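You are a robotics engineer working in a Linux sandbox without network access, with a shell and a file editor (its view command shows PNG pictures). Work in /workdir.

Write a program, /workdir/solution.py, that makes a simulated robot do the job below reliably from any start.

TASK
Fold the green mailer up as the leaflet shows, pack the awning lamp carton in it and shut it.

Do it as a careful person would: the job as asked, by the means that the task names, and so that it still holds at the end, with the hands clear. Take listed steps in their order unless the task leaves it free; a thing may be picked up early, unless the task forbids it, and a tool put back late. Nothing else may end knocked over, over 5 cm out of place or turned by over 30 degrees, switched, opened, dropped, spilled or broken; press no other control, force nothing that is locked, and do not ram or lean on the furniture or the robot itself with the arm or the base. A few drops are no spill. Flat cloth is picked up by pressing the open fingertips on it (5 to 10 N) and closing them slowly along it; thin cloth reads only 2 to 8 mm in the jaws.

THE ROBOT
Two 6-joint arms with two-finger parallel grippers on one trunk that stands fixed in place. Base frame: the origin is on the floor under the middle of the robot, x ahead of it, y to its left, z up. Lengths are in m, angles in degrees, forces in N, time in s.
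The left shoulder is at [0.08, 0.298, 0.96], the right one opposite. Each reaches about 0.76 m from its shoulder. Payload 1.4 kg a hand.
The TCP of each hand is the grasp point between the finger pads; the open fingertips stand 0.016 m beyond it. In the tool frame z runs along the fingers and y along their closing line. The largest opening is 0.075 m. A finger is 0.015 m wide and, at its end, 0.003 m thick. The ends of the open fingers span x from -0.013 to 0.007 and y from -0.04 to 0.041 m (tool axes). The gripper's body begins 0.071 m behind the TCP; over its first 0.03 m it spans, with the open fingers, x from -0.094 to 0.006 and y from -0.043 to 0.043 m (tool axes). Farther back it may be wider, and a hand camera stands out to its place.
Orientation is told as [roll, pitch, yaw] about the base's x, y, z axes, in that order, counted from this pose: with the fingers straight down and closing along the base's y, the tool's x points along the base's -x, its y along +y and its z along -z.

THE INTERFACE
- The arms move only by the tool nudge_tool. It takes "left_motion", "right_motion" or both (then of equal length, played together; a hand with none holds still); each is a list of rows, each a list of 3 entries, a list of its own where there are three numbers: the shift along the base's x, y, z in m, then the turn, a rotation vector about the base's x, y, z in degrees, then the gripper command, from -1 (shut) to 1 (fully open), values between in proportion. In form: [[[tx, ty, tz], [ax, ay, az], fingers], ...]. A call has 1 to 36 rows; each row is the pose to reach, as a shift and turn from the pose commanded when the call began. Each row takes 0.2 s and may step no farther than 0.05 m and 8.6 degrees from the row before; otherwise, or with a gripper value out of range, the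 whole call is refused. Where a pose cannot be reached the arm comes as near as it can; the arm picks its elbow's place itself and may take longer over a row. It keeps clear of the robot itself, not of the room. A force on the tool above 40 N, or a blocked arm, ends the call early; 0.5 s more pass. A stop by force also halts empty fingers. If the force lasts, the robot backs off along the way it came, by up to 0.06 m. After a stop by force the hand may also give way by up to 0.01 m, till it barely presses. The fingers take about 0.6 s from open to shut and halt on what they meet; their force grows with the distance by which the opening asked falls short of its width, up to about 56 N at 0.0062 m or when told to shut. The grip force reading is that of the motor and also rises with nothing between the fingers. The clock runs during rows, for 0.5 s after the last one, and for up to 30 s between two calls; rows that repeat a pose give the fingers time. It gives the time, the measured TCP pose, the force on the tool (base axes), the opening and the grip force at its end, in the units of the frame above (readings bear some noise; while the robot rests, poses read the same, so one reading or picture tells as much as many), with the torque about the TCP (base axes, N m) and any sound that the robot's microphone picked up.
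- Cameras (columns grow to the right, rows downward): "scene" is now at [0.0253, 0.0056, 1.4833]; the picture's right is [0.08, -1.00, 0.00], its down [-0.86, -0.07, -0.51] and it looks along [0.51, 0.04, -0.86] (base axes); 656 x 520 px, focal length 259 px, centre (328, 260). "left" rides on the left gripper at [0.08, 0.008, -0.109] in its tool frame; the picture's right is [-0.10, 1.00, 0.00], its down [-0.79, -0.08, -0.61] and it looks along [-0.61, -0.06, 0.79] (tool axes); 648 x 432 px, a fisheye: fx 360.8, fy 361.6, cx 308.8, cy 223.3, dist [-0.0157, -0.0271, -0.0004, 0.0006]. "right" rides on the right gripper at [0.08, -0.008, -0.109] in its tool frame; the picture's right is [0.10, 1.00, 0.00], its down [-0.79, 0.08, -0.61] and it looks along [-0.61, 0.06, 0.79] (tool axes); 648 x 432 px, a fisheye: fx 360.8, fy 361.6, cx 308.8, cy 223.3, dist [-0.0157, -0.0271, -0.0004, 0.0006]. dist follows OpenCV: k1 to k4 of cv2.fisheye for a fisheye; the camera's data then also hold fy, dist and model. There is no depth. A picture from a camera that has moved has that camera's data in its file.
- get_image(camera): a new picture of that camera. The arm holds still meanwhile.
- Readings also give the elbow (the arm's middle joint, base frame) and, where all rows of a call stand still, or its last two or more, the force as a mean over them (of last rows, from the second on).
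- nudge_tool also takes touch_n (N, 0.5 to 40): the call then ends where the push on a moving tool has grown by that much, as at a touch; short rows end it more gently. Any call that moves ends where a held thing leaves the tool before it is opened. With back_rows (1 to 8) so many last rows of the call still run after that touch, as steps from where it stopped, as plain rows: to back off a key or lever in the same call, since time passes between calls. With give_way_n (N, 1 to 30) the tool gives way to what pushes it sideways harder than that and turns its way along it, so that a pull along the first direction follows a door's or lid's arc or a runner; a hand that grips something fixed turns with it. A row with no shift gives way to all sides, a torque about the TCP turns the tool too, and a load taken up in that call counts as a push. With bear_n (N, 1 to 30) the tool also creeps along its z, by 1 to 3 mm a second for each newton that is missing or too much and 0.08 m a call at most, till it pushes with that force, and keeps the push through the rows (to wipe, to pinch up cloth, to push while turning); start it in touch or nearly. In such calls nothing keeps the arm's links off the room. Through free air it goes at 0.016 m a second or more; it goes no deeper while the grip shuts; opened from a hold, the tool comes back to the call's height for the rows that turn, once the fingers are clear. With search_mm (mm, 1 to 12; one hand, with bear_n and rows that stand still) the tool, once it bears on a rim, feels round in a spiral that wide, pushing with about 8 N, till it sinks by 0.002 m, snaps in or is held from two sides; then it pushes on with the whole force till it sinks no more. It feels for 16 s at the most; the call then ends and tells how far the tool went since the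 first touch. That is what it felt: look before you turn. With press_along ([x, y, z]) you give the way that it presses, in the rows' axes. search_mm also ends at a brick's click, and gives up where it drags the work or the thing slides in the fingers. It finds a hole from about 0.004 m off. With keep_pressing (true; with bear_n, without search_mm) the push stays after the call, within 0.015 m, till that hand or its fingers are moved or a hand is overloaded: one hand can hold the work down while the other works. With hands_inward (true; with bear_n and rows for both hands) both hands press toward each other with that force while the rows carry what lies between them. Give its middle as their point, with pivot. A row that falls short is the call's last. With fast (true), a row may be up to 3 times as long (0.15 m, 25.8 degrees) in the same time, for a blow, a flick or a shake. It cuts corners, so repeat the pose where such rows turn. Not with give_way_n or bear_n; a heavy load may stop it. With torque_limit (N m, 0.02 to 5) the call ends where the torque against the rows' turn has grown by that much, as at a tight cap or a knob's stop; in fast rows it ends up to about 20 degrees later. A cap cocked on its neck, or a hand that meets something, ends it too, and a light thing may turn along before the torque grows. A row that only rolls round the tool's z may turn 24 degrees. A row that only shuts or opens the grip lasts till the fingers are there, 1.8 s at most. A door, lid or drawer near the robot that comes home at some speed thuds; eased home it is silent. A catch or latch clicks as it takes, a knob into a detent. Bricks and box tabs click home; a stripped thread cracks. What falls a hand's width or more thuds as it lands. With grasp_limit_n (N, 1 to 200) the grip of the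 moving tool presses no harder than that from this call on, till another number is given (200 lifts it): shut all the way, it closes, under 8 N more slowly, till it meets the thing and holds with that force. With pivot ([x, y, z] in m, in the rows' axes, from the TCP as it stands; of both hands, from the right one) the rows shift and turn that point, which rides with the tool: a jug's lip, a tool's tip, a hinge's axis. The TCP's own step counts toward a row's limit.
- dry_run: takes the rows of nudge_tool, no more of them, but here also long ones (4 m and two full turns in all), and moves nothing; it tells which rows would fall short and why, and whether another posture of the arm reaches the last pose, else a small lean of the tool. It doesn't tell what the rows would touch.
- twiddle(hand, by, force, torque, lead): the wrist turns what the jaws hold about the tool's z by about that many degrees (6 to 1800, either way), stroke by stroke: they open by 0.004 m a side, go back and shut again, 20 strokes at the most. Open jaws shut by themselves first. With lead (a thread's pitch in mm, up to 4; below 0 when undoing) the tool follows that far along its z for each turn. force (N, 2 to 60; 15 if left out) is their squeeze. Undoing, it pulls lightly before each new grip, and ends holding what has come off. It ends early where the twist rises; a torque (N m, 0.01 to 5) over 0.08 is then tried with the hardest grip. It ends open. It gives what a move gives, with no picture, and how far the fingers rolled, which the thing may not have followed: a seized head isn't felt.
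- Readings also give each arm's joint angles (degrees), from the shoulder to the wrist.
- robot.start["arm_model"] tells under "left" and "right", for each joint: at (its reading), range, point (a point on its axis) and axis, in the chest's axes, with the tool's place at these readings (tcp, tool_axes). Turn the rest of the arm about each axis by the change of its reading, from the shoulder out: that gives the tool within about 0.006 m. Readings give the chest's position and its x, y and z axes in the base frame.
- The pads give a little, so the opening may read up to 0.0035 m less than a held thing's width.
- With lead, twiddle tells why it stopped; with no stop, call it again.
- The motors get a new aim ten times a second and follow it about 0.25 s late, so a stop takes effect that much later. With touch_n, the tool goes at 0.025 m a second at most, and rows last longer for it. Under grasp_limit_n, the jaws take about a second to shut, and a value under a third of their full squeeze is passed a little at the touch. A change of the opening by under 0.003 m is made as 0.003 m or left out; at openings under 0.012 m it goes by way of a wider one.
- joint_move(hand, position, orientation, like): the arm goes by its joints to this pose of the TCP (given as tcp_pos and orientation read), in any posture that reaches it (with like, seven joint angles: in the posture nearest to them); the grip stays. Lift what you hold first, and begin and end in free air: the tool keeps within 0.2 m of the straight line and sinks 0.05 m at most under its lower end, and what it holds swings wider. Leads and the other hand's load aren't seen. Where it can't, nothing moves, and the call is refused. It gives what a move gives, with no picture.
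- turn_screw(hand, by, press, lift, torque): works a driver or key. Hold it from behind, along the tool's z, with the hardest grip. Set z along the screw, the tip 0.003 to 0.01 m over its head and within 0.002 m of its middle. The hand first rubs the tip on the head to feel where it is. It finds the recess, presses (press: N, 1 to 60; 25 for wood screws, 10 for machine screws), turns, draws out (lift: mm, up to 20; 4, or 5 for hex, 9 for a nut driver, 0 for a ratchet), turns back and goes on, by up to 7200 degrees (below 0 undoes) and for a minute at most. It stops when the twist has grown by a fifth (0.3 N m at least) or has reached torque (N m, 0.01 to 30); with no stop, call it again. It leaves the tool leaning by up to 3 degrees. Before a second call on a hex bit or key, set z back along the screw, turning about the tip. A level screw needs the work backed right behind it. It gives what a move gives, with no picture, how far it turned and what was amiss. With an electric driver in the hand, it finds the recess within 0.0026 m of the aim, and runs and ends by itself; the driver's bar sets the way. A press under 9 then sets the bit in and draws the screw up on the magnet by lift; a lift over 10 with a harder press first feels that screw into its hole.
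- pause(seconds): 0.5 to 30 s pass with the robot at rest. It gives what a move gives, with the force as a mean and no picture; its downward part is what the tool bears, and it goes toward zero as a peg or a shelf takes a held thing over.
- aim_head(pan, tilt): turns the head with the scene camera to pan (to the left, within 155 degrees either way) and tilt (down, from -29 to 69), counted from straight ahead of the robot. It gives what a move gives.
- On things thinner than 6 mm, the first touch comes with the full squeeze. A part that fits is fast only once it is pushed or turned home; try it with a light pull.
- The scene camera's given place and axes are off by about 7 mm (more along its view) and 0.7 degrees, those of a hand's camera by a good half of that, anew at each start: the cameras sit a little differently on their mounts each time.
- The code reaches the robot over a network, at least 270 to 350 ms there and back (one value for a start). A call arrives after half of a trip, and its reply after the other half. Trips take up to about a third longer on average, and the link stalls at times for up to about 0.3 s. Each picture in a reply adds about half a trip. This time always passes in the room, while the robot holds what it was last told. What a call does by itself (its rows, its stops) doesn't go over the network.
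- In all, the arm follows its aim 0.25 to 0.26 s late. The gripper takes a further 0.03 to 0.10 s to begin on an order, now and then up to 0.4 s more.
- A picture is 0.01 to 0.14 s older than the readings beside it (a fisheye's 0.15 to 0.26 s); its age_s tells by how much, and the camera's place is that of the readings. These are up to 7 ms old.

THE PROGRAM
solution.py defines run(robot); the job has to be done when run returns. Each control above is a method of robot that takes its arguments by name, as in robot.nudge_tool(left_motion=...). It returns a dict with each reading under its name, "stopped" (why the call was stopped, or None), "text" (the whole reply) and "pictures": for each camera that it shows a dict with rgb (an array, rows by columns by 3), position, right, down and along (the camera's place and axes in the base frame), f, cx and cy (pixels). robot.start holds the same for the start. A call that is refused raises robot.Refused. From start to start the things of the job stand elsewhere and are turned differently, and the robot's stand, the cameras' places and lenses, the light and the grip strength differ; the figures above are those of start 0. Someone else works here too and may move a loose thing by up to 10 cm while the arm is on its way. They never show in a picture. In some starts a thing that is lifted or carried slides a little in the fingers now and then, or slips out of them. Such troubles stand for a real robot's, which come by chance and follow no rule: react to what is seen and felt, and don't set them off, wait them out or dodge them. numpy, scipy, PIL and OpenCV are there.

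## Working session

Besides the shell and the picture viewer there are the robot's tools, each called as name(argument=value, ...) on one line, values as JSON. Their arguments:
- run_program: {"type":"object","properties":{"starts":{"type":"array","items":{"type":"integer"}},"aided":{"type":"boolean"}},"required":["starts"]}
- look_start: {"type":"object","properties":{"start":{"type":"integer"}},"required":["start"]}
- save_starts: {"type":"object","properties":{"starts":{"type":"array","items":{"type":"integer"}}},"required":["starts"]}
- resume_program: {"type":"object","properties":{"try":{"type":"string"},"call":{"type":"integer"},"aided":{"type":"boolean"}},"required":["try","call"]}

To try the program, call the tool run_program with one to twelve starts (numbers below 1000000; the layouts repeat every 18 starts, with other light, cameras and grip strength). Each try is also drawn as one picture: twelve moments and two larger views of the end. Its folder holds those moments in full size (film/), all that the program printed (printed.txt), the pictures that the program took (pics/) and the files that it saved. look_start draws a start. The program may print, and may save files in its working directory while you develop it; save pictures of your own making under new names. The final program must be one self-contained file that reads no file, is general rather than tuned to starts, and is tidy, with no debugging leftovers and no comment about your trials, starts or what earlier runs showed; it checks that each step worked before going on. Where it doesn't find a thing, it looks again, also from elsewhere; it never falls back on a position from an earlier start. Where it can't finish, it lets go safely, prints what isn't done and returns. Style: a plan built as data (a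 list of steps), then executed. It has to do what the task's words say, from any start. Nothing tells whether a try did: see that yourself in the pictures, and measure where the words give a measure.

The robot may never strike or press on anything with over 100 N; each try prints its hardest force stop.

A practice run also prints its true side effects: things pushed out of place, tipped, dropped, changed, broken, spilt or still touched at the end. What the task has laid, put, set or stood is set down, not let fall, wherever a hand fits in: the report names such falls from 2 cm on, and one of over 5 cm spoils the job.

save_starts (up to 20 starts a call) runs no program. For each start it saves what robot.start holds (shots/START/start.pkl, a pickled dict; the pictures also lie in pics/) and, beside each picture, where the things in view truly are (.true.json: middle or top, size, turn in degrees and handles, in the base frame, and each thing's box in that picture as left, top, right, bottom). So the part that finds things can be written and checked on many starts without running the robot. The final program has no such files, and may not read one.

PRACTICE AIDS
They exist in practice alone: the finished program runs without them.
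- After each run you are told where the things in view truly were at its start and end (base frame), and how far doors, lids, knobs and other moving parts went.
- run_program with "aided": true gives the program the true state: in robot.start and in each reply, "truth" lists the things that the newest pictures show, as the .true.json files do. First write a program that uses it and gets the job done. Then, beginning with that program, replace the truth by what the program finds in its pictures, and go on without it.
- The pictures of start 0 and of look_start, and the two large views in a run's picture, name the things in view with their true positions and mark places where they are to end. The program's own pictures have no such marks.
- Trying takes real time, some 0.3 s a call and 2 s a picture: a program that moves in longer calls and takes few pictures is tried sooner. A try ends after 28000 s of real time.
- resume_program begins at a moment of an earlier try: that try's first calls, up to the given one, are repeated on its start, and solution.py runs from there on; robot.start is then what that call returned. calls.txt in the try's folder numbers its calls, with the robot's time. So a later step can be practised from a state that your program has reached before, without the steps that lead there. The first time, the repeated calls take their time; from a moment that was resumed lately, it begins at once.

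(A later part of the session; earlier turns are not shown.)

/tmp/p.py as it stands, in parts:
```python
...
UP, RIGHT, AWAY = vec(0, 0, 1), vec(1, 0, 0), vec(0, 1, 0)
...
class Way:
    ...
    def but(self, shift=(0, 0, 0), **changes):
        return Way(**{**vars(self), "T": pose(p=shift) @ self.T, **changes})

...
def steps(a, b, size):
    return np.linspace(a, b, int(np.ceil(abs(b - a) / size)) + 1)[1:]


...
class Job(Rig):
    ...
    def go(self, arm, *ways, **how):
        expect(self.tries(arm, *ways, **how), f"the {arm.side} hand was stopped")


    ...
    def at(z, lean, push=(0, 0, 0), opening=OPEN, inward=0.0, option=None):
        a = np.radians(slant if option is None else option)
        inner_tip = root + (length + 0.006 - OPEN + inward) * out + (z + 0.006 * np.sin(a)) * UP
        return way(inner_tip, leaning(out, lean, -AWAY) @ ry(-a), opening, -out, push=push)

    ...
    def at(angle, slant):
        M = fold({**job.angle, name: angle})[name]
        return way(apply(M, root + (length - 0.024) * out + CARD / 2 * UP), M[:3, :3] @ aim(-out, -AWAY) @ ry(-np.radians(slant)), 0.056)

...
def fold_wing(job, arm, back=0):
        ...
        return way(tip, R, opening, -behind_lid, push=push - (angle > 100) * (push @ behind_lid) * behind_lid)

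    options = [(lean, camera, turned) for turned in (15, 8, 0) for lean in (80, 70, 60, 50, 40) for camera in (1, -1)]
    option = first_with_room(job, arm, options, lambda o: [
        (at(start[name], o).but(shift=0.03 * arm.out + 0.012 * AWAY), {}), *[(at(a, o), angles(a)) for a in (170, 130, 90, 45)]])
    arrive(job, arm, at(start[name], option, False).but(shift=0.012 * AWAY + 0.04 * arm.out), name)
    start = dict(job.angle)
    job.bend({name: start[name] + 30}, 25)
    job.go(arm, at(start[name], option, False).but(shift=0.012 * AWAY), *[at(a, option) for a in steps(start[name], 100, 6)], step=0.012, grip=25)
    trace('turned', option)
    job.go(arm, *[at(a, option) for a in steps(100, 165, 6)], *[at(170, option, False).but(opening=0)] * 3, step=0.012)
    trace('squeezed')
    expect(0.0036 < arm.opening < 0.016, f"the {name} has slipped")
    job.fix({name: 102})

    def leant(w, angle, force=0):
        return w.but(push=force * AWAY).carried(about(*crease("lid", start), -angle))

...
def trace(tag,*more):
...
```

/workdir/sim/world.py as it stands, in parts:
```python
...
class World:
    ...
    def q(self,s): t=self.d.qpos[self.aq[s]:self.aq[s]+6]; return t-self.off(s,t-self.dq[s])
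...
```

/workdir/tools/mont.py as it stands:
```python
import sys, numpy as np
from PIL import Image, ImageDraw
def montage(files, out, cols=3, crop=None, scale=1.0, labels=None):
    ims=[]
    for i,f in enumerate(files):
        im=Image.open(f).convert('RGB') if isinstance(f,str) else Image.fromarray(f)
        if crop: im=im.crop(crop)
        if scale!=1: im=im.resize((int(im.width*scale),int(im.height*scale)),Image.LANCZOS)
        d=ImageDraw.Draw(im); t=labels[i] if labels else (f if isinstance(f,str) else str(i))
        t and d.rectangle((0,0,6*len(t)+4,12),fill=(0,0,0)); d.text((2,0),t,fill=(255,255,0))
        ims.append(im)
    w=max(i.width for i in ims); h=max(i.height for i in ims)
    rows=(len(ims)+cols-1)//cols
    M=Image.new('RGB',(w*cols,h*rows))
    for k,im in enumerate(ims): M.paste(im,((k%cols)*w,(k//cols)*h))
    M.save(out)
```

```bash
cd /workdir; for s in 185 188; do awk '/STAGE 5/,/STAGE 6/' runs/046_start$s/log.txt | cut -c1-200; done; sed -n '/^def raise_front/,/^def [a-z_]*(/p' src/folds.py
```

```text
STAGE 5 raise the front wall
== raise_front r [181] 359s @415,170,-88  LT=1 LI=16
    look 183 r [335,136] box[5,2]-1 carton[-1,-1]+1  
    look 188 l [343,156] box[5,2]-1 carton[-2,-1]+1  
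  rocked [191] 382s @419,178,-91 tilt(7, 8) l[-42,160,58]w0 r[17,-148,48]w0 lid=6 flap=5
  under [192] 386s @424,179,-92 tilt(3, 4) l[-44,159,58]w0 r[19,-126,4]w0 back=32
  holds [197] 398s @424,179,-92 l[4,17,1]w0 r[19,-126,4]w0 back=35 lid=0 front=8 flap=2
  started [198] 400s @424,179,-92 l[4,17,1]w0 r[19,-120,23]w0 front=21
  stage 78 short 28 gain 1.0 [199] 402s @424,179,-92 l[4,17,1]w0 r[19,-112,37]w0 front=36
  stage 78 short 25 gain 1.34 [200] 403s @424,179,-92 l[4,17,1]w0 r[20,-109,40]w0 front=39
  stage 78 short 16 gain 1.68 [201] 404s @424,179,-92 l[4,17,1]w0 r[19,-102,48]w0 front=49
  stage 113 short -40 gain 2.02 [202] 406s @424,179,-92 l[4,17,1]w0 r[43,-1,68]w0 
  stage 148 short -29 gain 1.73 [203] 408s @424,179,-92 l[4,17,1]w0 r[65,-12,6]w0 
  stage 148 short -29 gain 1.49 [204] 411s @424,179,-92 l[4,17,1]w0 r[65,-12,6]w0 
  stage 148 short -28 gain 1.2 [206] 416s @424,179,-92 l[4,17,1]w0 r[64,-13,7]w0 
  stage 148 short -25 gain 0.91 [208] 423s @424,179,-92 l[4,17,1]w0 r[49,-17,9]w0 
  stage 148 short -23 gain 0.65 [210] 433s @424,179,-92 l[4,17,1]w0 r[45,-20,10]w0 
  stage 148 short -24 gain 0.65 [212] 446s @424,179,-92 l[4,17,1]w0 r[44,-20,9]w0 
    look 215 r [207,98,210,136] box[5,2]-1 carton[-4,-2]+1 RFE:-14/1 
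raise the front wall: raise_front has not worked
  RECOVER [217] 452s @424,179,-92 l[9,30,126]w0 r[41,-113,131]w0 front=45
    look 219  [191,180] box[5,3]-1 carton[-4,-2]+1 front:56/45 RFE:-14/1 
    look 222 lr [508,271,278] box[5,2]-1 carton[0,-2]+1  
== raise_front r [225] 468s @424,179,-92  
    look 227 r [254,117] box[6,2]-1 carton[0,-2]+0  
    look 231 l [193,211] box[5,2]-1 carton[2,-4]-1  
  holds [236] 491s @424,179,-92 l[28,20,1]w0 r[34,-125,94]w0 
  started [237] 495s @424,179,-92 l[28,20,1]w0 r[40,-80,43]w0 front=70
  stage 113 short -4 gain 1.0 [238] 497s @424,179,-92 l[28,20,1]w0 r[43,-49,42]w0 front=115
  stage 148 short 3 gain 0.82 [239] 499s @424,179,-92 l[27,20,1]w0 r[44,-36,30]w0 LFE=-9 front=140 RFE=-9
  stage 148 short 1 gain 0.92 [240] 502s @424,179,-92 l[27,20,1]w0 r[44,-35,28]w0 LFE=-22 front=145 RFE=-22
  stage 148 short 0 gain 0.89 [242] 507s @424,179,-92 l[28,20,1]w0 r[44,-34,27]w0 LFE=-27 RFE=-27
  stage 148 short -1 gain 0.83 [244] 514s @424,179,-92 l[27,21,1]w0 r[44,-34,27]w0 
  stage 148 short -1 gain 0.75 [246] 524s @424,179,-92 l[27,21,1]w0 r[44,-34,27]w0 
  stage 148 short -1 gain 0.68 [248] 537s @424,179,-92 l[27,21,1]w0 r[43,-33,27]w0 front=147
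    look 251 r [209,181,210,179] box[6,2]-1 carton[1,-4]-1 RBE:93/89 
== stand_by r [253] 543s @424,179,-92  LFE=-14 front=88 RFE=-14
STAGE 6 fold the far front ear in
STAGE 5 raise the front wall
== raise_front r [170] 338s @408,220,-81  LT=1 LI=17
    look 172 r [419,132] box[15,7]-3 carton[-3,1]-0  
    look 177 l [412,215] box[15,7]-3 carton[-4,1]+0  
  rocked [180] 362s @409,223,-82 tilt(8, 12) l[-27,168,54]w0 r[43,-144,46]w0 lid=8 flap=6
  under [181] 365s @414,224,-82 tilt(5, 6) l[-26,168,54]w0 r[49,-124,0]w0 back=31
  holds [186] 376s @414,224,-82 l[43,25,1]w0 r[49,-124,0]w0 front=10 back=34 lid=0 flap=2
  started [187] 379s @414,224,-82 l[43,25,1]w0 r[51,-116,15]w0 front=20
   TEXT 188 stopped in row 4 (right hand): the arm was blocked (hand on something outside)
    look 191 r [324,101,400,143,301,90,300,19,297,97] box[16,7]-3 carton[-3,2]-0  
raise the front wall: raise_front has not worked
  RECOVER [193] 388s @415,225,-82 l[42,40,120]w0 r[60,-104,138]w0 front=11
    look 195  [391] box[16,7]-3 carton[-3,1]-0  
    look 198 lr [380,345,416] box[17,7]-3 carton[-3,1]-0  
== raise_front r [201] 404s @415,225,-82  
    look 203 r [427,125] box[17,7]-3 carton[-2,1]+0  
    look 208 l [422,185] box[17,7]-3 carton[-4,2]-0  
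  rocked [211] 426s @415,233,-86 tilt(9, 14) l[-33,162,49]w0 r[59,-130,54]w0 lid=10 flap=6
  under [212] 429s @426,237,-87 tilt(6, 8) l[-32,162,48]w0 r[67,-119,1]w0 lid=6
  holds [217] 441s @427,237,-86 l[45,20,-2]w0 r[65,-121,1]w0 front=18 lid=0 flap=2
  started [218] 443s @427,237,-86 l[45,20,-2]w0 r[67,-105,27]w0 front=39
  stage 78 short -8 gain 1.0 [219] 445s @427,237,-86 l[45,20,-2]w0 r[67,-69,50]w0 front=79
  stage 113 short 1 gain 0.81 [220] 447s @427,237,-86 l[45,20,-2]w0 r[68,-52,42]w0 front=102
  stage 148 short 0 gain 0.83 [221] 449s @427,237,-86 l[45,20,-2]w0 r[69,-30,27]w0 front=140 LFE=-7 RFE=-7
  stage 148 short -2 gain 0.82 [222] 452s @427,237,-86 l[45,20,-2]w0 r[69,-29,26]w0 front=143 LFE=-17 RFE=-17
  stage 148 short -2 gain 0.7 [224] 457s @427,237,-86 l[45,20,-2]w0 r[69,-29,26]w0 
  stage 148 short -3 gain 0.65 [226] 464s @427,237,-86 l[45,20,-2]w0 r[69,-28,25]w0 LFE=-22 RFE=-22
  stage 148 short -4 gain 0.65 [228] 474s @427,237,-86 l[45,20,-2]w0 r[69,-28,25]w0 
  stage 148 short -5 gain 0.65 [230] 487s @427,237,-86 l[45,21,-2]w0 r[69,-27,25]w0 front=146 LFE=-27 RFE=-27
    look 233 r [362,190] box[17,9]-3 carton[1,1]+0  
== stand_by r [235] 493s @427,237,-86  front=87 LFE=-12 RFE=-12
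STAGE 6 fold the far front ear in
def raise_front(job, arm, to=148):
    """While the other hand rocks the blank backward, the fingers get under the front wall; then the other hand
    presses the floor down, and they fold the wall over."""
    helper, s, flat = job.other(arm), MIRROR[arm.side], job.angle["front"] < 12
    start = 33 if flat else job.angle["front"]

    def course_of(u, lean, first, last):
        postures = [leaning(-AWAY, a, arm.out) @ ry(-np.radians(slant)) for a, slant in ((lean, first), (30, last))]
        return Sweep(job, ["front"], (s * u, -0.119), (s * u, -0.1285), start, to, postures, 3)

    def entry(c):
        R = c.postures[0][:3, :3]
        tips = [behind(c.names, c.angles(20), c.far + d * AWAY, R)[0] for d in np.arange(0, 0.06, 0.001)]
        return way(min(tips, key=lambda tip: abs((tip + SHUT_FINGERS @ R.T)[:, 2].min() - 0.001)) + 0.009 * AWAY, R, 0)

    def rooms_of(option):
        c, press = option
        yield from (room(job, helper, press, c.placed(a), partner=c.at(to)) for a in (to, 110, 90, 75, 60))
        yield from (room(job, arm, w, fold(angles), partner=press) for w, angles in c.samples())
        yield from (room(job, arm, entry(c).but(shift=-0.024 * AWAY + h * UP), partner=press) for h in (0.01, 0.05))

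    course, press = best_of([(course_of(u, lean, *slants), holding(job, helper, vec(s * (u - 0.008), 0.026, 0), posture, 21, -0.15 * AWAY))
                             for lean in (29, 22, 15) for u in (0.03, 0.0) for slants in ((20, 42), (28, 50), (15, 35))
                             for posture in ((80, 30, 60), (90, 35, 90), (70, 35, 70), (90, 44, 90), (80, 25, 40))], rooms_of, 0.015)
    if flat:
        under = entry(course)
        arrive(job, arm, under.but(shift=-0.02 * AWAY + 0.07 * UP))
        job.go(arm, under.but(shift=-0.027 * AWAY + 0.045 * UP))
        back_up = rock(job, helper)
        job.go(arm, under.but(shift=-0.024 * AWAY + 0.012 * UP), under.but(shift=0.006 * UP, pace=0.008), under.but(shift=-0.001 * UP, pace=GENTLE),
               *[under.but(shift=-0.001 * UP, push=t * (2.5 * AWAY - 4 * UP)) for t in (0.3, 0.7, 1)], step=0.015)
        trace('under')
        job.go(helper, *back_up, step=0.008)
        job.put(MAILER_AT, job.box @ pose(p=((job.measured(arm) - under.T)[1, 3] + 0.009) * AWAY), 0.005)
        travel(job, helper, slack(press).but(shift=0.07 * UP))
    else:
        arrive(job, arm, course.waiting())
        arrive(job, helper, slack(press).but(shift=0.07 * UP))
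    bear_down(job, helper, press, 0.008)
    wedged = job.now(arm).but(push=5.5 * AWAY - UP)
    approach = [job.now(arm).toward(wedged, 0.5), *[wedged.toward(course.at(start), t) for t in (0, 0.3, 0.6, 1)]] if flat else course.approach()
    job.bend({side + " front ear": -14 for side in SIDES}, 14)
    course.follow(job, arm, approach, (2, 3, 5, 8, 11))
    let_go(job, helper)


def turn_back(job, arm, options, height, press, need):
```

```bash
cd /workdir; for s in runs/04[3456]_start*; do echo -n "${s#runs/} "; awk '/STAGE 5/,/STAGE 6/' $s/log.txt | grep -E "rocked|under|holds|started|stage 78|TEXT|not worked" | sed -E 's/\[[0-9]+\] [0-9]+s @[-0-9,]+//; s/l\[[-0-9,]+\]w[0-9]+//; s/gain [0-9.]+//; s/(lid|flap|back|LFE|RFE|LBE|RBE|LT|LI|RI|RT)=-?[0-9]+//g; s/w0//; s/  +/ /g' | tr '\n' '|' | cut -c1-260; echo; done
```

```text
043_start126  rocked tilt(13, 14) r[42,-136,47] | under tilt(10, 12) r[43,-115,3] | holds tilt(1, 2) r[43,-113,3] front=14| started r[43,-101,25] front=36| stage 78 short 0 r[43,-69,49] front=73|

043_start127  rocked tilt(13, 14) r[76,192,54] | under tilt(12, 14) r[77,193,54] | holds tilt(28, 32) r[-2,44,-5] LO=3 RO=3| started tilt(36, 40) r[-2,39,-5] | stage 78 short -11 tilt(37, 40) r[-2,38,-5] front=7|

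043_start129  rocked tilt(12, 14) r[-2,-147,47] | under tilt(11, 12) r[-4,-121,6] | TEXT 213 stopped in row 1 (left hand): the force on the tool passed its limit at 40 N (the readings are from after the stop)|raise the front wall: raise_front has not worked| rocked tilt(14

043_start130  rocked tilt(12, 14) r[4,-149,48] | under tilt(11, 12) r[2,-124,8] | holds tilt(6, 6) r[-1,-122,8] front=14| started r[-2,-100,32] front=54| stage 78 short 2 r[-1,-83,45] front=73|

043_start131  rocked tilt(10, 12) r[57,-136,50] | under tilt(6, 8) r[55,-122,4] | holds tilt(1, 0) r[55,-121,3] front=15 | started r[55,-106,31] front=42| stage 78 short -2 r[54,-77,50] front=73|

043_start134  rocked tilt(10, 18) r[53,-144,48] LO=4 | under tilt(7, 8) r[56,-123,0] | holds r[57,-121,0] front=14 LO=1 | started r[58,-113,15] front=24| stage 78 short 15 r[59,-91,42] front=56| stage 78 short -4 r[59,-72,51] front=75|

043_start135  rocked tilt(8, 10) r[25,-161,50] | under tilt(5, 6) r[24,-138,5] | holds r[24,-137,5] front=14 | started r[24,-126,27] front=33| stage 78 short -2 r[24,-94,53] front=71|

043_start136  rocked tilt(9, 12) r[43,-141,48] | under tilt(6, 8) r[34,-124,7] | holds r[34,-124,7] front=16| started r[33,-112,30] front=36| stage 78 short -2 r[33,-81,53] front=72|

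043_start137  rocked tilt(10, 12) r[4,-131,46] | under tilt(8, 8) r[4,-110,6] | holds r[4,-110,6] front=18 | started r[3,-101,25] front=34| stage 78 short -2 r[3,-64,52] front=76|

043_start138  rocked tilt(11, 12) r[0,-132,49] | under tilt(10, 12) r[-3,-111,4] | holds r[-4,-109,4] front=22| started r[-5,-92,31] front=47| stage 78 short 1 r[-6,-69,46] front=73| TEXT 212 right hand SHORT: row 10 (row 10: the arm would meet the other arm; short by 0.01

043_start141  rocked tilt(12, 14) r[0,-158,47] | under tilt(11, 12) r[-5,-137,5] | holds r[-5,-136,5] front=23| started r[-5,-117,33] front=49| stage 78 short 0 r[-6,-94,47] front=73|

043_start143  rocked tilt(12, 14) r[28,-142,50] | under tilt(10, 12) r[26,-120,8] | holds tilt(3, 4) r[26,-120,8] front=14| started r[25,-94,37] front=55| stage 78 short 1 r[24,-77,47] front=72|

044_start144  rocked tilt(12, 14) r[43,-136,47] | under tilt(9, 10) r[42,-115,4] | holds r[42,-113,4] front=16| started r[43,-102,25] front=34| stage 78 short -2 r[44,-67,53] front=75|

044_start145  rocked tilt(11, 12) r[60,152,48] | under tilt(9, 10) r[61,150,48] | holds r[-21,14,-2] front=20| started r[-21,14,-2] front=42| stage 78 short 0 r[-21,14,-2] front=73|

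044_start146  rocked tilt(11, 14) r[30,-143,44] | under tilt(10, 12) r[25,-121,7] | holds r[24,-120,7] front=22| started r[22,-101,35] front=49| stage 78 short 0 r[21,-79,49] front=73|

044_start149  rocked tilt(9, 10) r[43,-147,45] | under tilt(6, 8) r[38,-123,6] | holds r[37,-123,6] front=16 | started r[37,-112,28] front=34| stage 78 short -4 r[37,-76,56] front=76|

044_start150  rocked tilt(7, 8) r[-10,-154,47] | under tilt(4, 6) r[-17,-129,6] | holds r[-17,-127,6] | started r[-17,-81,52] | stage 78 short -25 r[-15,-62,62] |raise the front wall: raise_front has not worked| rocked tilt(7, 8) r[21,-155,47] | under tilt(4, 6) r[15,-129,

044_start151  rocked tilt(11, 14) r[26,-148,45] | under tilt(9, 10) r[21,-126,4] | holds r[21,-124,4] front=22| started r[20,-99,38] front=56| stage 78 short -1 r[19,-82,47] front=73|

044_start154  rocked tilt(11, 12) r[6,-144,47] | under tilt(8, 8) r[2,-121,6] | holds tilt(1, 0) r[1,-120,6] front=18| started r[1,-106,30] front=41| stage 78 short 0 r[0,-78,50] front=72|

044_start155  rocked tilt(12, 14) r[36,-135,46] | under tilt(10, 12) r[34,-110,8] | holds r[34,-109,8] front=18 | started r[33,-98,28] front=36| stage 78 short -3 r[33,-62,54] front=77|

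044_start156  rocked tilt(11, 14) r[29,-133,46] | under tilt(8, 10) r[23,-111,3] | holds r[23,-109,3] front=20| started r[22,-92,33] front=48| stage 78 short 1 r[21,-70,47] front=71|

044_start157  rocked tilt(11, 14) r[35,-148,47] | under tilt(8, 10) r[33,-128,4] | holds r[32,-128,4] front=20| started r[32,-108,33] front=48| stage 78 short 1 r[31,-87,47] front=72|

044_start158  rocked tilt(11, 12) r[6,-134,47] | under tilt(7, 8) r[0,-114,4] | holds r[0,-114,4] front=17| started r[0,-102,26] front=35| stage 78 short 0 r[0,-71,51] front=72|

044_start160  rocked tilt(14, 16) r[34,-144,47] | under tilt(12, 14) r[28,-118,6] | holds tilt(6, 6) r[28,-118,6] front=15| started r[29,-96,35] front=54| stage 78 short 3 r[28,-78,46] front=73|

045_start164  rocked tilt(11, 14) r[28,-147,46] | under tilt(10, 12) r[25,-120,8] | holds r[24,-119,8] front=22| started r[23,-101,35] front=49| stage 78 short 0 r[22,-78,49] front=73|

045_start165 
045_start166  rocked tilt(11, 12) r[1,-147,48] | under tilt(9, 10) r[0,-127,7] | holds r[0,-125,7] front=21| started r[0,-109,32] front=46| stage 78 short 1 r[-1,-85,48] front=72|

045_start170  rocked tilt(8, 14) r[16,-141,48] | under tilt(6, 6) r[21,-122,0] | holds r[21,-122,0] front=12 | started r[23,-114,14] front=20| stage 78 short 32 r[23,-106,29] front=35| TEXT 189 stopped in row 2 (right hand): the arm was blocked (hand on something outside)|

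045_start171  rocked tilt(8, 10) r[26,-159,49] | under tilt(5, 6) r[25,-135,4] | holds r[25,-135,4] front=14 | started r[25,-124,28] front=34| stage 78 short -1 r[25,-93,52] front=71|

045_start172  rocked tilt(10, 12) r[34,-145,51] | under tilt(6, 8) r[35,-125,5] | holds r[35,-125,5] front=17 | started r[35,-111,31] front=41| stage 78 short -1 r[34,-83,50] front=72|

045_start173  rocked tilt(10, 12) r[34,-133,48] | under tilt(8, 10) r[34,-110,7] | holds r[33,-109,7] front=18 | started r[32,-96,32] front=41| stage 78 short -3 r[32,-63,53] front=76|

045_start175  rocked tilt(11, 14) r[4,-154,46] | under tilt(7, 8) r[1,-129,4] | holds r[1,-129,4] front=18| started r[1,-113,28] front=41| stage 78 short 4 r[1,-89,45] front=69|

045_start176  rocked tilt(11, 12) r[39,-134,48] | under tilt(8, 10) r[35,-113,5] | holds r[34,-112,5] front=18| started r[35,-97,30] front=40| stage 78 short -3 r[35,-66,52] front=75|

045_start177  rocked tilt(10, 12) r[0,-159,47] | under tilt(8, 10) r[-5,-138,4] | holds r[-5,-138,4] front=20| started r[-5,-120,32] front=46| stage 78 short -1 r[-6,-95,48] front=73|

045_start178  rocked tilt(13, 14) r[32,-147,44] | under tilt(11, 14) r[28,-118,7] | holds tilt(9, 10) r[27,-115,6] front=12| started tilt(7, 8) r[26,-94,34] front=46| stage 78 short 3 r[29,-75,44] front=74|

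045_start179  rocked tilt(12, 14) r[4,-140,47] | under tilt(10, 12) r[0,-119,8] | holds r[-1,-118,8] front=23| started r[-1,-99,35] front=50| stage 78 short 2 r[-2,-78,47] front=72|

046_start180  rocked tilt(13, 16) r[41,-136,48] | under tilt(11, 12) r[46,-114,5] | holds tilt(1, 0) r[46,-112,5] front=14| started r[46,-103,22] front=29| stage 78 short 5 r[47,-73,51] front=68|

046_start181  rocked tilt(11, 12) r[62,153,49] | under tilt(8, 10) r[58,148,49] | holds r[-23,11,-2] front=20| started r[-23,11,-2] front=50| stage 78 short 1 r[-23,11,-2] front=73|

046_start183  rocked tilt(12, 14) r[31,-146,46] | under tilt(11, 14) r[26,-121,6] | holds r[23,-120,5] front=22| started r[22,-97,36] front=55| stage 78 short 2 r[21,-80,46] front=73|

046_start185  rocked tilt(7, 8) r[17,-148,48] | under tilt(3, 4) r[19,-126,4] | holds r[19,-126,4] front=8 | started r[19,-120,23] front=21| stage 78 short 28 r[19,-112,37] front=36| stage 78 short 25 r[20,-109,40] front=39| stage 78 short 16 r[19,-102,48] front=49|raise t

046_start186  rocked tilt(7, 8) r[20,-149,49] | under tilt(5, 6) r[14,-127,8] | holds r[14,-126,7] front=15 | started r[13,-115,32] front=37| stage 78 short -2 r[12,-84,54] front=72|

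046_start187  rocked tilt(11, 12) r[26,-153,46] | under tilt(9, 10) r[24,-126,5] | holds r[24,-124,5] front=23| started r[23,-102,35] front=54| stage 78 short 1 r[22,-83,46] front=73|

046_start188  rocked tilt(8, 12) r[43,-144,46] | under tilt(5, 6) r[49,-124,0] | holds r[49,-124,0] front=10 | started r[51,-116,15] front=20| TEXT 188 stopped in row 4 (right hand): the arm was blocked (hand on something outside)|raise the front wall: raise_front has not 

046_start189  rocked tilt(7, 8) r[0,-162,47] | under tilt(5, 6) r[-3,-136,5] | holds r[-3,-134,4] front=15| started r[-2,-121,29] front=37| stage 78 short 4 r[-3,-98,47] front=66|

046_start190  rocked tilt(9, 10) r[50,-143,47] | under tilt(6, 8) r[47,-122,7] | holds r[47,-121,7] front=17 | started r[45,-110,28] front=35| stage 78 short -3 r[45,-77,53] front=74|

046_start192  rocked tilt(12, 14) r[31,-130,47] | under tilt(10, 12) r[27,-110,4] | holds r[26,-109,4] front=21| started r[25,-94,30] front=45| stage 78 short 2 r[24,-69,47] front=72|

046_start195  rocked tilt(11, 14) r[-1,-159,48] | under tilt(8, 10) r[-7,-138,6] | holds r[-8,-136,6] front=20| started r[-7,-121,31] front=43| stage 78 short -1 r[-8,-94,50] front=72|

046_start197  rocked tilt(12, 14) r[-1,-140,49] | under tilt(9, 10) r[-2,-120,6] | holds r[-2,-119,6] front=21| started r[-3,-101,33] front=48| stage 78 short 1 r[-4,-79,48] front=72|
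```

```bash
cd /workdir; sed -n '1,/^def raise_front/p' src/folds.py; (python3 sim/run.py /tmp/p.py 1 frm=10 upto=11 recover=0 contacts=1 film=0 2>&1 | cut -c1-330 | tail -24)
```

```text
# How stiff the creases are, in N m for each radian.
CREASE_STIFFNESS = {"front": 0.3, "back": 0.34, "lid": 0.28, "flap": 0.26, "ear": 0.058, "outer": 0.133, "wing": 0.12}


def rest_after(angle):
    """Where a crease springs back to."""
    return 0.59 * max(0, angle - 15)


def spring(name, angle, start):
    """The moment with which a crease resists when it is folded on from where it rested."""
    sense = np.sign(angle - start)
    bent = sense * angle - max(sense * start, 0.59 * (sense * angle - 15))
    return sense * CREASE_STIFFNESS[name.split()[-1]] * np.radians(bent + min(5, bent))


# Points on the shut fingers, from their tip. The profile gives z, the x of their back, and their half thickness.
FINGER_PROFILE = np.array([(-0.07, -0.094, 0.027), (-0.055, -0.075, 0.025), (-0.033, -0.045, 0.016), (-0.0111, -0.026, 0.0073),
                           (0.016, -0.0076, 0.0025)])
SHUT_FINGERS = np.array([(x, side * np.interp(z, *FINGER_PROFILE[:, [0, 2]].T), z - TIP) for z in np.linspace(-0.07, 0.016, 44)
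                         for x in np.linspace(np.interp(z, *FINGER_PROFILE[:, :2].T), 0.006, 9) for side in (-1, 1)]
                        + [(x, y, z - TIP) for x in np.linspace(-0.094, 0.006, 6) for y in (-0.043, 0.043) for z in (-0.071, -0.08, -0.09)])


def behind(names, angles, point, R, sense=1):
    """Where the tip of shut fingers is when they touch panels from outside, as near to a point of the first as can be."""
    placed = fold(angles)
    tip, normal = apply(placed[names[0]], point), sense * placed[names[0]][:3, 2]
    sunk = 0.0
    for name in names:
        points = apply(inverse(placed[name]), tip + SHUT_FINGERS @ R.T)
        sunk = max([sunk, *CARD / 2 + sense * (points[MAILER.beside(name, points) < 0, 2] - CARD / 2)])
    return tip - sunk * normal, normal


def fold_along(job, arm, at, stages, fine, waits, most=2.8):
    """Follows a course in stages and waits at its end; `at` gives a loaded way and the direction in which it advances.
    Where the hand trails, the card is stiffer than thought, and it pushes harder; where the card yields, it pushes less."""
    gain = 1.0

    def scaled(x):
        w, onward = at(x)
        return w.but(push=w.push + (gain - 1) * (w.push @ onward) * onward)

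    def adapted(x):
        """How far the hand is short of a point of the course, and the gain that makes up for it."""
        goal, onward = at(x)
        short, force = (goal.T - job.measured(arm))[:3, 3] @ onward, goal.push @ onward
        J = onward @ job.box[:3, :3].T @ jacobian(arm.side, arm.joints + arm.offset)[:3]
        trace('stage', round(x), 'short', round(short * 1e3), 'gain', round(gain, 2))
        return short, np.clip(gain + np.clip(short / (J / JOINT_STIFFNESS @ J), -2, 2) * force / (force ** 2 + 6), 0.7, most)

    for a, b in zip(stages, stages[1:]):
        ways = list(map(scaled, steps(a, b, fine)))
        for _ in range(3):
            if not job.tries(arm, *ways, step=0.015):
                return
            short, gain = adapted(b)
            if short < 0.008 or gain >= most:
                break
            ways = [job.now(arm).toward(scaled(b), 0.5), scaled(b)]
    for wait in waits:
        job.pause(wait)
        short, gain = adapted(stages[-1])
        gain -= 0.05 * (short < 0.002)
        job.go(arm, scaled(stages[-1]))


class Sweep:
    """The course of shut fingers that fold a panel from behind. They touch at `near`, or toward `far` while the table
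    is in the way, and turn from the first of two postures to the last. At first they may `wedge` in with some more force,
    so that the panel's edge does not slip on them."""

    def __init__(self, job, names, near, far, start, to, postures, wedge=0):
        self.angle, self.names, self.near, self.far = dict(job.angle), names, vec(*near, 0), vec(*far, 0)
        self.start, self.to, self.postures, self.wedge = start, to, [pose(R) for R in postures], wedge
        M = self.placed(start)[names[0]]
        outward = M[:3, :3] @ unit(self.far - self.near)
        self.flat = M[2, 2] > 0.8
        self.aside = unit(outward * (1, 1, 0)) if self.flat else unit(0.6 * outward - M[:3, 2] * (1, 1, 0))

    def angles(self, angle):
        return {**self.angle, self.names[0]: angle}

    def placed(self, angle):
        return fold(self.angles(angle))

    def end(self, angle):
        return apply(self.placed(angle)[self.names[-1]], self.far)

    def at(self, angle, loaded=True):
        R = blend(self.postures[0], self.postures[-1], max(0, angle - self.start) / (self.to - self.start))[:3, :3]
        lowest = 0.005 + self.flat * (angle < 90) * 0.85 * (self.end(min(angle, 60)) - self.end(self.start))[2]
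        for t in np.linspace(0, 1, 25):
            tip, normal = behind(self.names, self.angles(angle), self.near + t * (self.far - self.near), R)
            if tip[2] >= lowest:
                break
        on_edge = np.clip(normal @ R[:, 2] / -0.3, 0, 1)
        toward = unit(normal - 0.65 * on_edge * (normal @ R[:, 2]) * R[:, 2])
        pivot, axis = crease(self.names[0], self.angle)
        lever = max(np.cross(tip + on_edge * (self.end(angle) - tip) - pivot, toward) @ axis, 0.03)
        moment = spring(self.names[0], angle, self.angle[self.names[0]])
        wedging = np.interp(angle - self.start, (15, 45), (self.wedge, 0)) * self.aside
        return way(np.maximum(tip, (-1, -1, 0.004)), R, 0, push=loaded * (toward * moment / lever - wedging))

    def samples(self):
        return [(self.at(a), self.angles(a)) for a in np.linspace(self.to, self.start, 5)]

    def waiting(self, height=0.05):
        return self.at(self.start, False).but(shift=0.018 * self.aside + height * UP)

    def approach(self):
        under = self.at(self.start, False)
        if self.flat:
            return slip_under(under, self.aside)
        return [under.but(shift=a * self.aside + h * UP, pace=pace) for a, h, pace in ((0.018, 0.015, STEADY), (0.013, 0.003, GENTLE), (0, 0, 0.006))]

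    def follow(self, job, arm, approach, waits=()):
        job.bend({self.names[0]: max(self.start, rest_after(self.to) * (1 + sum(waits) / 270))}, 7)
        job.go(arm, *approach, *map(self.at, steps(self.start, self.start + 20, 7)), step=0.015)
        trace('started')
        stages = [self.start + 20, *np.arange(self.to, min(self.start + 40, self.to - 1), -35)[::-1]]
        fold_along(job, arm, lambda a: (self.at(a), unit(self.at(a).push)), stages, 7, waits)
        rest = rest_after(self.to) - 10
        free = self.at(rest, False)
        job.go(arm, *[self.at(a, False) for a in steps(self.to, rest, 25)], along(free, -0.03).but(shift=0.01 * UP),
               along(free, -0.04).but(shift=0.06 * UP), step=0.02)


def sweep(job, arm, names, near, far, options, to, wedge=0):
    """Shut fingers get behind a panel and fold it; an option is one posture, or a first and a last."""

    def course(option):
        spots, panels = [vec(*spot) * (MIRROR[arm.side], 1) for spot in (near, far)], [f"{arm.side} {name}" for name in names]
        return Sweep(job, panels, *spots, job.angle[panels[0]], to, np.reshape(option, (-1, 3, 3)), wedge + job.attempt)

    def ways_of(c):
        return [*c.samples(), (c.waiting(0), {}), (c.waiting(), {})]

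    option = first_with_room(job, arm, options, lambda o: ways_of(course(o)))
    arrive(job, arm, course(option).waiting(), course(option).names[0])
    seen = course(option)
    expect(seen.end(seen.start)[2] > 0.006, f"the {seen.names[-1]} lies flat")
    seen.follow(job, arm, seen.approach())


def slanted(R, slants):
    return [R @ ry(-np.radians(a)) for a in slants]


def fold_back_ear(job, arm):
    sweep(job, arm, ["back ear"], (0.147, 0.093), (0.1665, 0.093), slanted(leaning(arm.out, 40, -AWAY), range(0, 41, 4)), 170)


def fold_front_ear(job, arm):
    out = arm.out
    options = [(leaning(k * out - AWAY, lean, camera), leaning(out, lean, camera))
               for lean in (20, 30) for k in (2.5, 1.2) for camera in (out - 0.5 * AWAY, out, out - AWAY)]
    sweep(job, arm, ["front ear"], (0.15, -0.095), (0.166, -0.095), options, 168)


def fold_outer_wall(job, arm):
    postures = slanted(leaning(arm.out, 45, -AWAY), range(8, 41, 4))
    sweep(job, arm, ["outer", "top", "inner"], (0.158, -0.005), (0.238, -0.005), postures, 92, 1)


def rock(job, arm, degrees=14):
    """Presses the raised lid down a little, so that the blank rocks on its back crease and the front comes off the table.
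    Gives the ways back."""

    def at(option, sunk):
        spot, R = option
        return way(behind(["lid"], {**job.angle, "back": job.angle["back"] - sunk}, vec(*spot, CARD), R, -1)[0], R, 0)

    options = [((u * MIRROR[arm.side], v), leaning(toward, lean, toward)) for v in (0.17, 0.15) for u in (0.05, 0.03)
               for lean in (25, 35, 45) for toward in (unit(arm.out - AWAY), unit(0.5 * arm.out - AWAY))]
    option = first_with_room(job, arm, options, lambda o: [
        (at(o, sunk), {"back": job.angle["back"] - max(0, sunk)}) for sunk in (-25, 0, degrees)])
    arrive(job, arm, at(option, -25))
    job.go(arm, *[at(option, sunk) for sunk in steps(-25, degrees, 4)], step=0.008)
    trace('rocked')
    return [at(option, sunk) for sunk in steps(degrees, -20, 4)]


def raise_front(job, arm, to=148):
  File "/tmp/p.py", line 1013, in expect
    raise Failed(otherwise)
Failed: fold_wing has not worked

During handling of the above exception, another exception occurred:

Traceback (most recent call last):
  File "/tmp/p.py", line 2474, in run
    try: _run(Spy(robot))
         ~~~~^^^^^^^^^^^^
  File "/tmp/p.py", line 2368, in run
    while plan and do_stage(job, *plan[0]):
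                   ~~~~~~~~^^^^^^^^^^^^^^^
  File "/tmp/p.py", line 2359, in do_stage
    recover(job)
    ~~~~~~~^^^^^
  File "/tmp/p.py", line 2470, in recover
    if D.recovered>(SIM.P.get('recover',9) if SIM else globals().get('RECOVERIES',4)): raise KeyError('too many failures')
                                                                                       ^^^^^^^^^^^^^^^^^^^^^^^^^^^^^^^^^^^
KeyError: 'too many failures'

END front=90 back=89 lid=-1 flap=-2 LO=90 LI=90 LW=-1 RO=90 RI=90 RW=12 carton [359,270,16] -89 691s

sim 692 real 30 {'k': 1.06, 'mu_f': 0.61, 'mu_c': 0.43, 'sett': 0.6}
```

```bash
cd /workdir; (python3 sim/run.py /tmp/p.py 1 frm=10 upto=11 recover=0 contacts=1 film=0 2>&1 | cut -c1-420 | grep -A12 "== fold_wing" | head -24); cat src/table.py; awk '/STAGE 5/,0' runs/045_start170/log.txt | grep -vE "^    look" | cut -c1-140 | tail -22
```

```text
== fold_wing r [334] 642s @399,-167,-115  
       floor|table:28.2 floor|L4:12.8 floor|L1:12.6
    look 335 r [350,234] box[3,-4]+0 carton[3,-2]-0 r[-4,0,-2]  
  turned (70, -1, 0) [338] 654s @394,-162,-115 l[-16,-4,6]w2 r[96,47,137]w47 lid=1 RW=20
       floor|table:26.0 floor|L4:13.4 floor|L1:10.8
  squeezed [339] 658s @393,-161,-115 l[-15,-4,6]w2 r[69,65,144]w3 RW=0
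       floor|table:27.7 lid|R1:17.1 lid|R4:14.7 floor|L4:12.7 R wing|R4:10.2 floor|L1:8.8 R wing|R1:7.8 R wing|R5:0.4
fold_wing: the right wing has slipped
    look 340 r [342,198] box[2,-4]+0 carton[2,-2]-0 r[-3,1,-3]  
== fold_wing r [342] 660s @393,-161,-115  RW=10
       floor|table:26.5 floor|L4:14.6 floor|L1:10.1
    look 343 r [369,236] box[3,-4]+0 carton[2,-2]-0 r[-3,0,-2]  
  turned (70, -1, 0) [346] 669s @392,-160,-115 l[-15,-4,6]w0 r[96,44,139]w47 RW=20
       floor|L4:5.6 floor|table:5.1 floor|L1:1.0
  squeezed [347] 673s @391,-160,-115 l[-14,-4,6]w2 r[69,64,143]w3 flap=-4 RW=0
       floor|table:27.9 lid|R1:19.2 lid|R4:18.1 floor|L4:14.5 floor|L1:8.2 R wing|R4:6.7 R wing|R1:6.0
fold_wing: the right wing has slipped
    look 348 r [308,202] box[2,-4]+0 carton[1,-3]-0 r[-3,3,-3]  
== fold_wing r [350] 675s @391,-160,-115  RW=10
       floor|table:32.3 floor|L4:17.8 floor|L1:11.1
   TEXT 351 right hand SHORT: row 9 (row 9: right: out of reach [-39.  59.  -7.  -2. -64.  40.]; short by 0.001 m and 0.4 degrees)
    look 351 r [342,231] box[2,-4]+0 carton[2,-2]-0 r[-3,0,-1]  
  turned (70, -1, 8) [354] 685s @391,-160,-115 l[-14,-4,6]w2 r[90,50,140]w47 RW=22
       floor|table:39.6 floor|L4:20.8 floor|L1:13.9


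def depth_in(mask):
    return cv2.distanceTransform(np.uint8(mask > 0.5), cv2.DIST_L2, 3) * CELL


class Table:
    """A map of the table from a picture in which the known things are `covered`: its top, the leaflet that
    stands on it, and what else lies there."""

    def __init__(self, view, covered):
        wood, light = table_map(view, view.colours.wood), view.colours.light
        covered = grown(table_map(view, covered), 0.01)
        patches = ndimage.label(ndimage.binary_opening(wood > 0.5, iterations=3))[0]
        sizes = np.bincount(patches.ravel(), patches.ravel() > 0, 1)
        top = fill(MAP_SIZE, [cv2.convexHull(np.argwhere((sizes >= 0.25 * sizes.max())[patches])[:, ::-1])[:, 0]])
        self.leaflet = search(view, top * (1 - 2 * np.maximum(wood, covered)), LEAFLET, LEAFLET_FACES, place_at(0.65, 0, -90), 66)[0]
        behind = grown(shadow(view.T[:3, 3], LEAFLET, carried(self.leaflet, LEAFLET_FACES)), 0.01)
        self.inside, self.open = depth_in(top), grown(top, 0.025) * (1 - behind)
        darker = table_map(view, (cv2.medianBlur(np.uint8(light), 11) - light) / (light + 10)) > 0.13
        marks = ndimage.label(grown(darker & (self.inside > 0.035) & (covered + grown(behind, 0.02) == 0), 0.011))[0]
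        lengths = vec(0, *(np.hypot(*marks[patch].shape) * CELL for patch in ndimage.find_objects(marks)))
        self.bare = depth_in(lengths[marks] < 0.08) + 0.008

    def evidence(self, view, shape):
        """The map of a picture's evidence for a shape, without the leaflet's drawings and the room around."""
        return table_map(view, view.colours.evidence[shape]) * self.open

    def from_edge(self, points):
        return sample(self.inside, cells(points)).min()

    def from_others(self, points):
        return sample(self.bare, cells(points)).min()

    def from_leaflet(self, points):
        return box_clearance(self.leaflet @ LEAFLET_FACES["board"] @ pose(p=-0.02 * UP), (0.42, 0.3, 0.04), points)
    raise Failed(otherwise)
<run_path>.Failed: fold_wing has not worked

During handling of the above exception, another exception occurred:

Traceback (most recent call last):
  File "solution.py", line 2435, in run
    try: _run(Spy(robot))
         ~~~~^^^^^^^^^^^^
  File "solution.py", line 2329, in run
    while plan and do_stage(job, *plan[0]):
                   ~~~~~~~~^^^^^^^^^^^^^^^
  File "solution.py", line 2320, in do_stage
    recover(job)
    ~~~~~~~^^^^^
  File "solution.py", line 2431, in recover
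    if D.recovered>(SIM.P.get('recover',9) if SIM else globals().get('RECOVERIES',4)): raise KeyError('too many failures')
                                                                                       ^^^^^^^^^^^^^^^^^^^^^^^^^^^^^^^^^^^
KeyError: 'too many failures'

END back=91 front=91 LO=90 RO=90 lid=3 LI=91 RI=101 LW=103 RW=2 flap=54 carton [234,377,16] 152 1072s
real 5090 cpu 81
```

```bash
cd /workdir; awk '/STAGE 10/,0' runs/045_start170/log.txt | grep -E "turned|squeezed|folded|slipped|== fold" | cut -c1-150 | head -24; cat tools/bx.sh; python3 - <<'EOF'
s=open('/tmp/p.py').read()
old='''    job.go(arm, at(start[name], option, False).but(shift=0.012 * AWAY), *[at(a, option) for a in steps(start[name], 100, 6)], step=0.012, grip=25)
'''
new='''    job.go(arm, at(start[name], option, False).but(shift=0.012 * AWAY), step=0.012, grip=25)
    for a in steps(start[name], 100, 6):
        job.go(arm, at(a, option), step=0.012, grip=25); trace('w',round(a))
'''
assert old in s
open('/tmp/q.py','w').write(s.replace(old,new))
EOF
(python3 sim/run.py /tmp/q.py 1 frm=10 upto=11 recover=0 contacts=1 film=0 2>&1 | cut -c1-220 | grep -A28 "== fold_wing" | head -30)
```

```text
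== fold_wing l [369] 798s @378,181,-61  
  turned (70, -1, 0) [373] 811s @378,181,-61 l[-78,46,131]w55 r[34,-3,1]w0 back=91 LW=96
  squeezed [374] 816s @377,180,-60 l[-50,66,132]w6 r[34,-2,2]w0 LW=172
== fold_flap r [399] 865s @363,153,-106 tilt(1, 2)  
  folded (-30, 55, -1) [406] 881s @370,157,-105 l[-55,-52,31]w2 r[91,105,178]w2 back=85 lid=-22 flap=115
== fold_wing r [410] 886s @370,157,-106  
  turned (80, 1, 8) [414] 901s @366,157,-107 l[-53,-51,31]w2 r[101,81,149]w46 lid=9 RW=11
  squeezed [415] 905s @366,157,-107 l[-53,-51,31]w2 r[77,87,147]w0 RW=7
fold_wing: the right wing has slipped
== fold_wing r [418] 907s @366,157,-107  lid=2 RW=2
  turned (80, 1, 15) [422] 918s @365,157,-108 l[-53,-51,30]w2 r[99,79,148]w50 lid=10 RW=7
  squeezed [423] 922s @365,157,-108 l[-53,-51,30]w2 r[82,81,144]w0 RW=12
fold_wing: the right wing has slipped
== fold_wing r [426] 925s @365,157,-108  lid=2 RW=2
  turned (80, 1, 15) [430] 936s @365,157,-108 l[-53,-51,30]w2 r[99,78,147]w50 lid=10 RW=8
  squeezed [431] 939s @365,157,-108 l[-53,-51,30]w2 r[81,80,144]w0 RW=12
fold_wing: the right wing has slipped
== fold_wing r [434] 942s @365,157,-108  lid=2 RW=2
  turned (80, 1, 15) [438] 953s @365,157,-108 l[-53,-51,30]w2 r[98,77,148]w50 lid=11 RW=8
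  squeezed [439] 956s @365,157,-108 l[-53,-51,30]w2 r[82,77,145]w1 RW=13
fold_wing: the right wing has slipped
== fold_wing r [467] 999s @366,157,-104  
  turned (80, 1, 15) [471] 1014s @366,157,-104 l[-25,-53,33]w2 r[100,76,150]w47 lid=10 RW=7
  squeezed [472] 1018s @366,157,-104 l[-25,-53,33]w2 r[82,78,144]w0 RW=12
#!/bin/bash
# usage: bx.sh out.py [extra files...] : development build
o=$1; shift; cd /workdir; cat src/{kin,cam,model,body,sight,belief,mount,table,motion,job,route,hands,folds,lid,carton,plan}.py exp/dev.py "$@" > $o
== fold_wing r [334] 642s @399,-167,-115  
       floor|table:28.2 floor|L4:12.8 floor|L1:12.6
    look 335 r [350,234] box[3,-4]+0 carton[3,-2]-0 r[-4,0,-2]  
  w 4 [339] 652s @395,-162,-115 l[-16,-5,6]w2 lid=5 RW=11
       floor|table:22.7 floor|L4:11.3 floor|L1:9.6 R wing|R4:0.9
  w 10 [340] 653s @394,-162,-115 l[-16,-4,6]w0 RW=17
       floor|table:30.2 floor|L4:14.5 floor|L1:12.2 R wing|R4:0.8
  w 16 [341] 654s @393,-162,-115 l[-16,-5,6]w2 RW=24
       floor|table:25.7 floor|L4:13.0 floor|L1:10.3 R wing|R4:1.2
  w 22 [342] 655s @393,-162,-115 l[-16,-4,6]w2 RW=30
       floor|table:10.0 floor|L4:7.4 floor|L1:4.8
  w 28 [343] 656s @393,-161,-116 l[-16,-4,6]w2 RW=36
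       floor|table:10.3 floor|L4:7.6 floor|L1:4.8
  w 34 [344] 657s @392,-161,-116 l[-16,-4,6]w2 RW=39
       floor|table:9.2 floor|L4:7.1 floor|L1:4.1
  w 40 [345] 658s @392,-161,-116 l[-16,-4,6]w2 RW=44
       floor|table:30.8 floor|L4:15.3 floor|L1:11.7 R wing|R4:0.9
  w 46 [346] 659s @391,-161,-116 l[-16,-4,6]w2 RW=48
       floor|table:6.8 floor|L4:6.0 floor|L1:3.0 R wing|R4:1.6
  w 52 [347] 660s @391,-160,-116 l[-16,-4,6]w2 RW=52
       floor|table:37.4 floor|L4:18.1 floor|L1:14.1 R wing|R4:1.0
  w 58 [348] 661s @390,-160,-116 l[-16,-4,6]w2 RW=57
       floor|table:26.0 floor|L4:13.5 floor|L1:9.6 R wing|R4:2.0
  w 64 [349] 662s @390,-160,-117 l[-16,-4,6]w2 RW=60
       floor|table:13.4 floor|L4:10.4 floor|L1:6.6 R wing|R4:2.4
  w 70 [350] 663s @390,-159,-117 l[-16,-4,6]w2 RW=64
       floor|table:37.9 floor|L4:18.5 floor|L1:14.1 R wing|R4:1.4
  w 76 [351] 664s @389,-159,-117 l[-16,-4,6]w2 RW=68
       floor|table:14.1 floor|L4:10.9 floor|L1:6.8 R wing|R4:2.4
--
```

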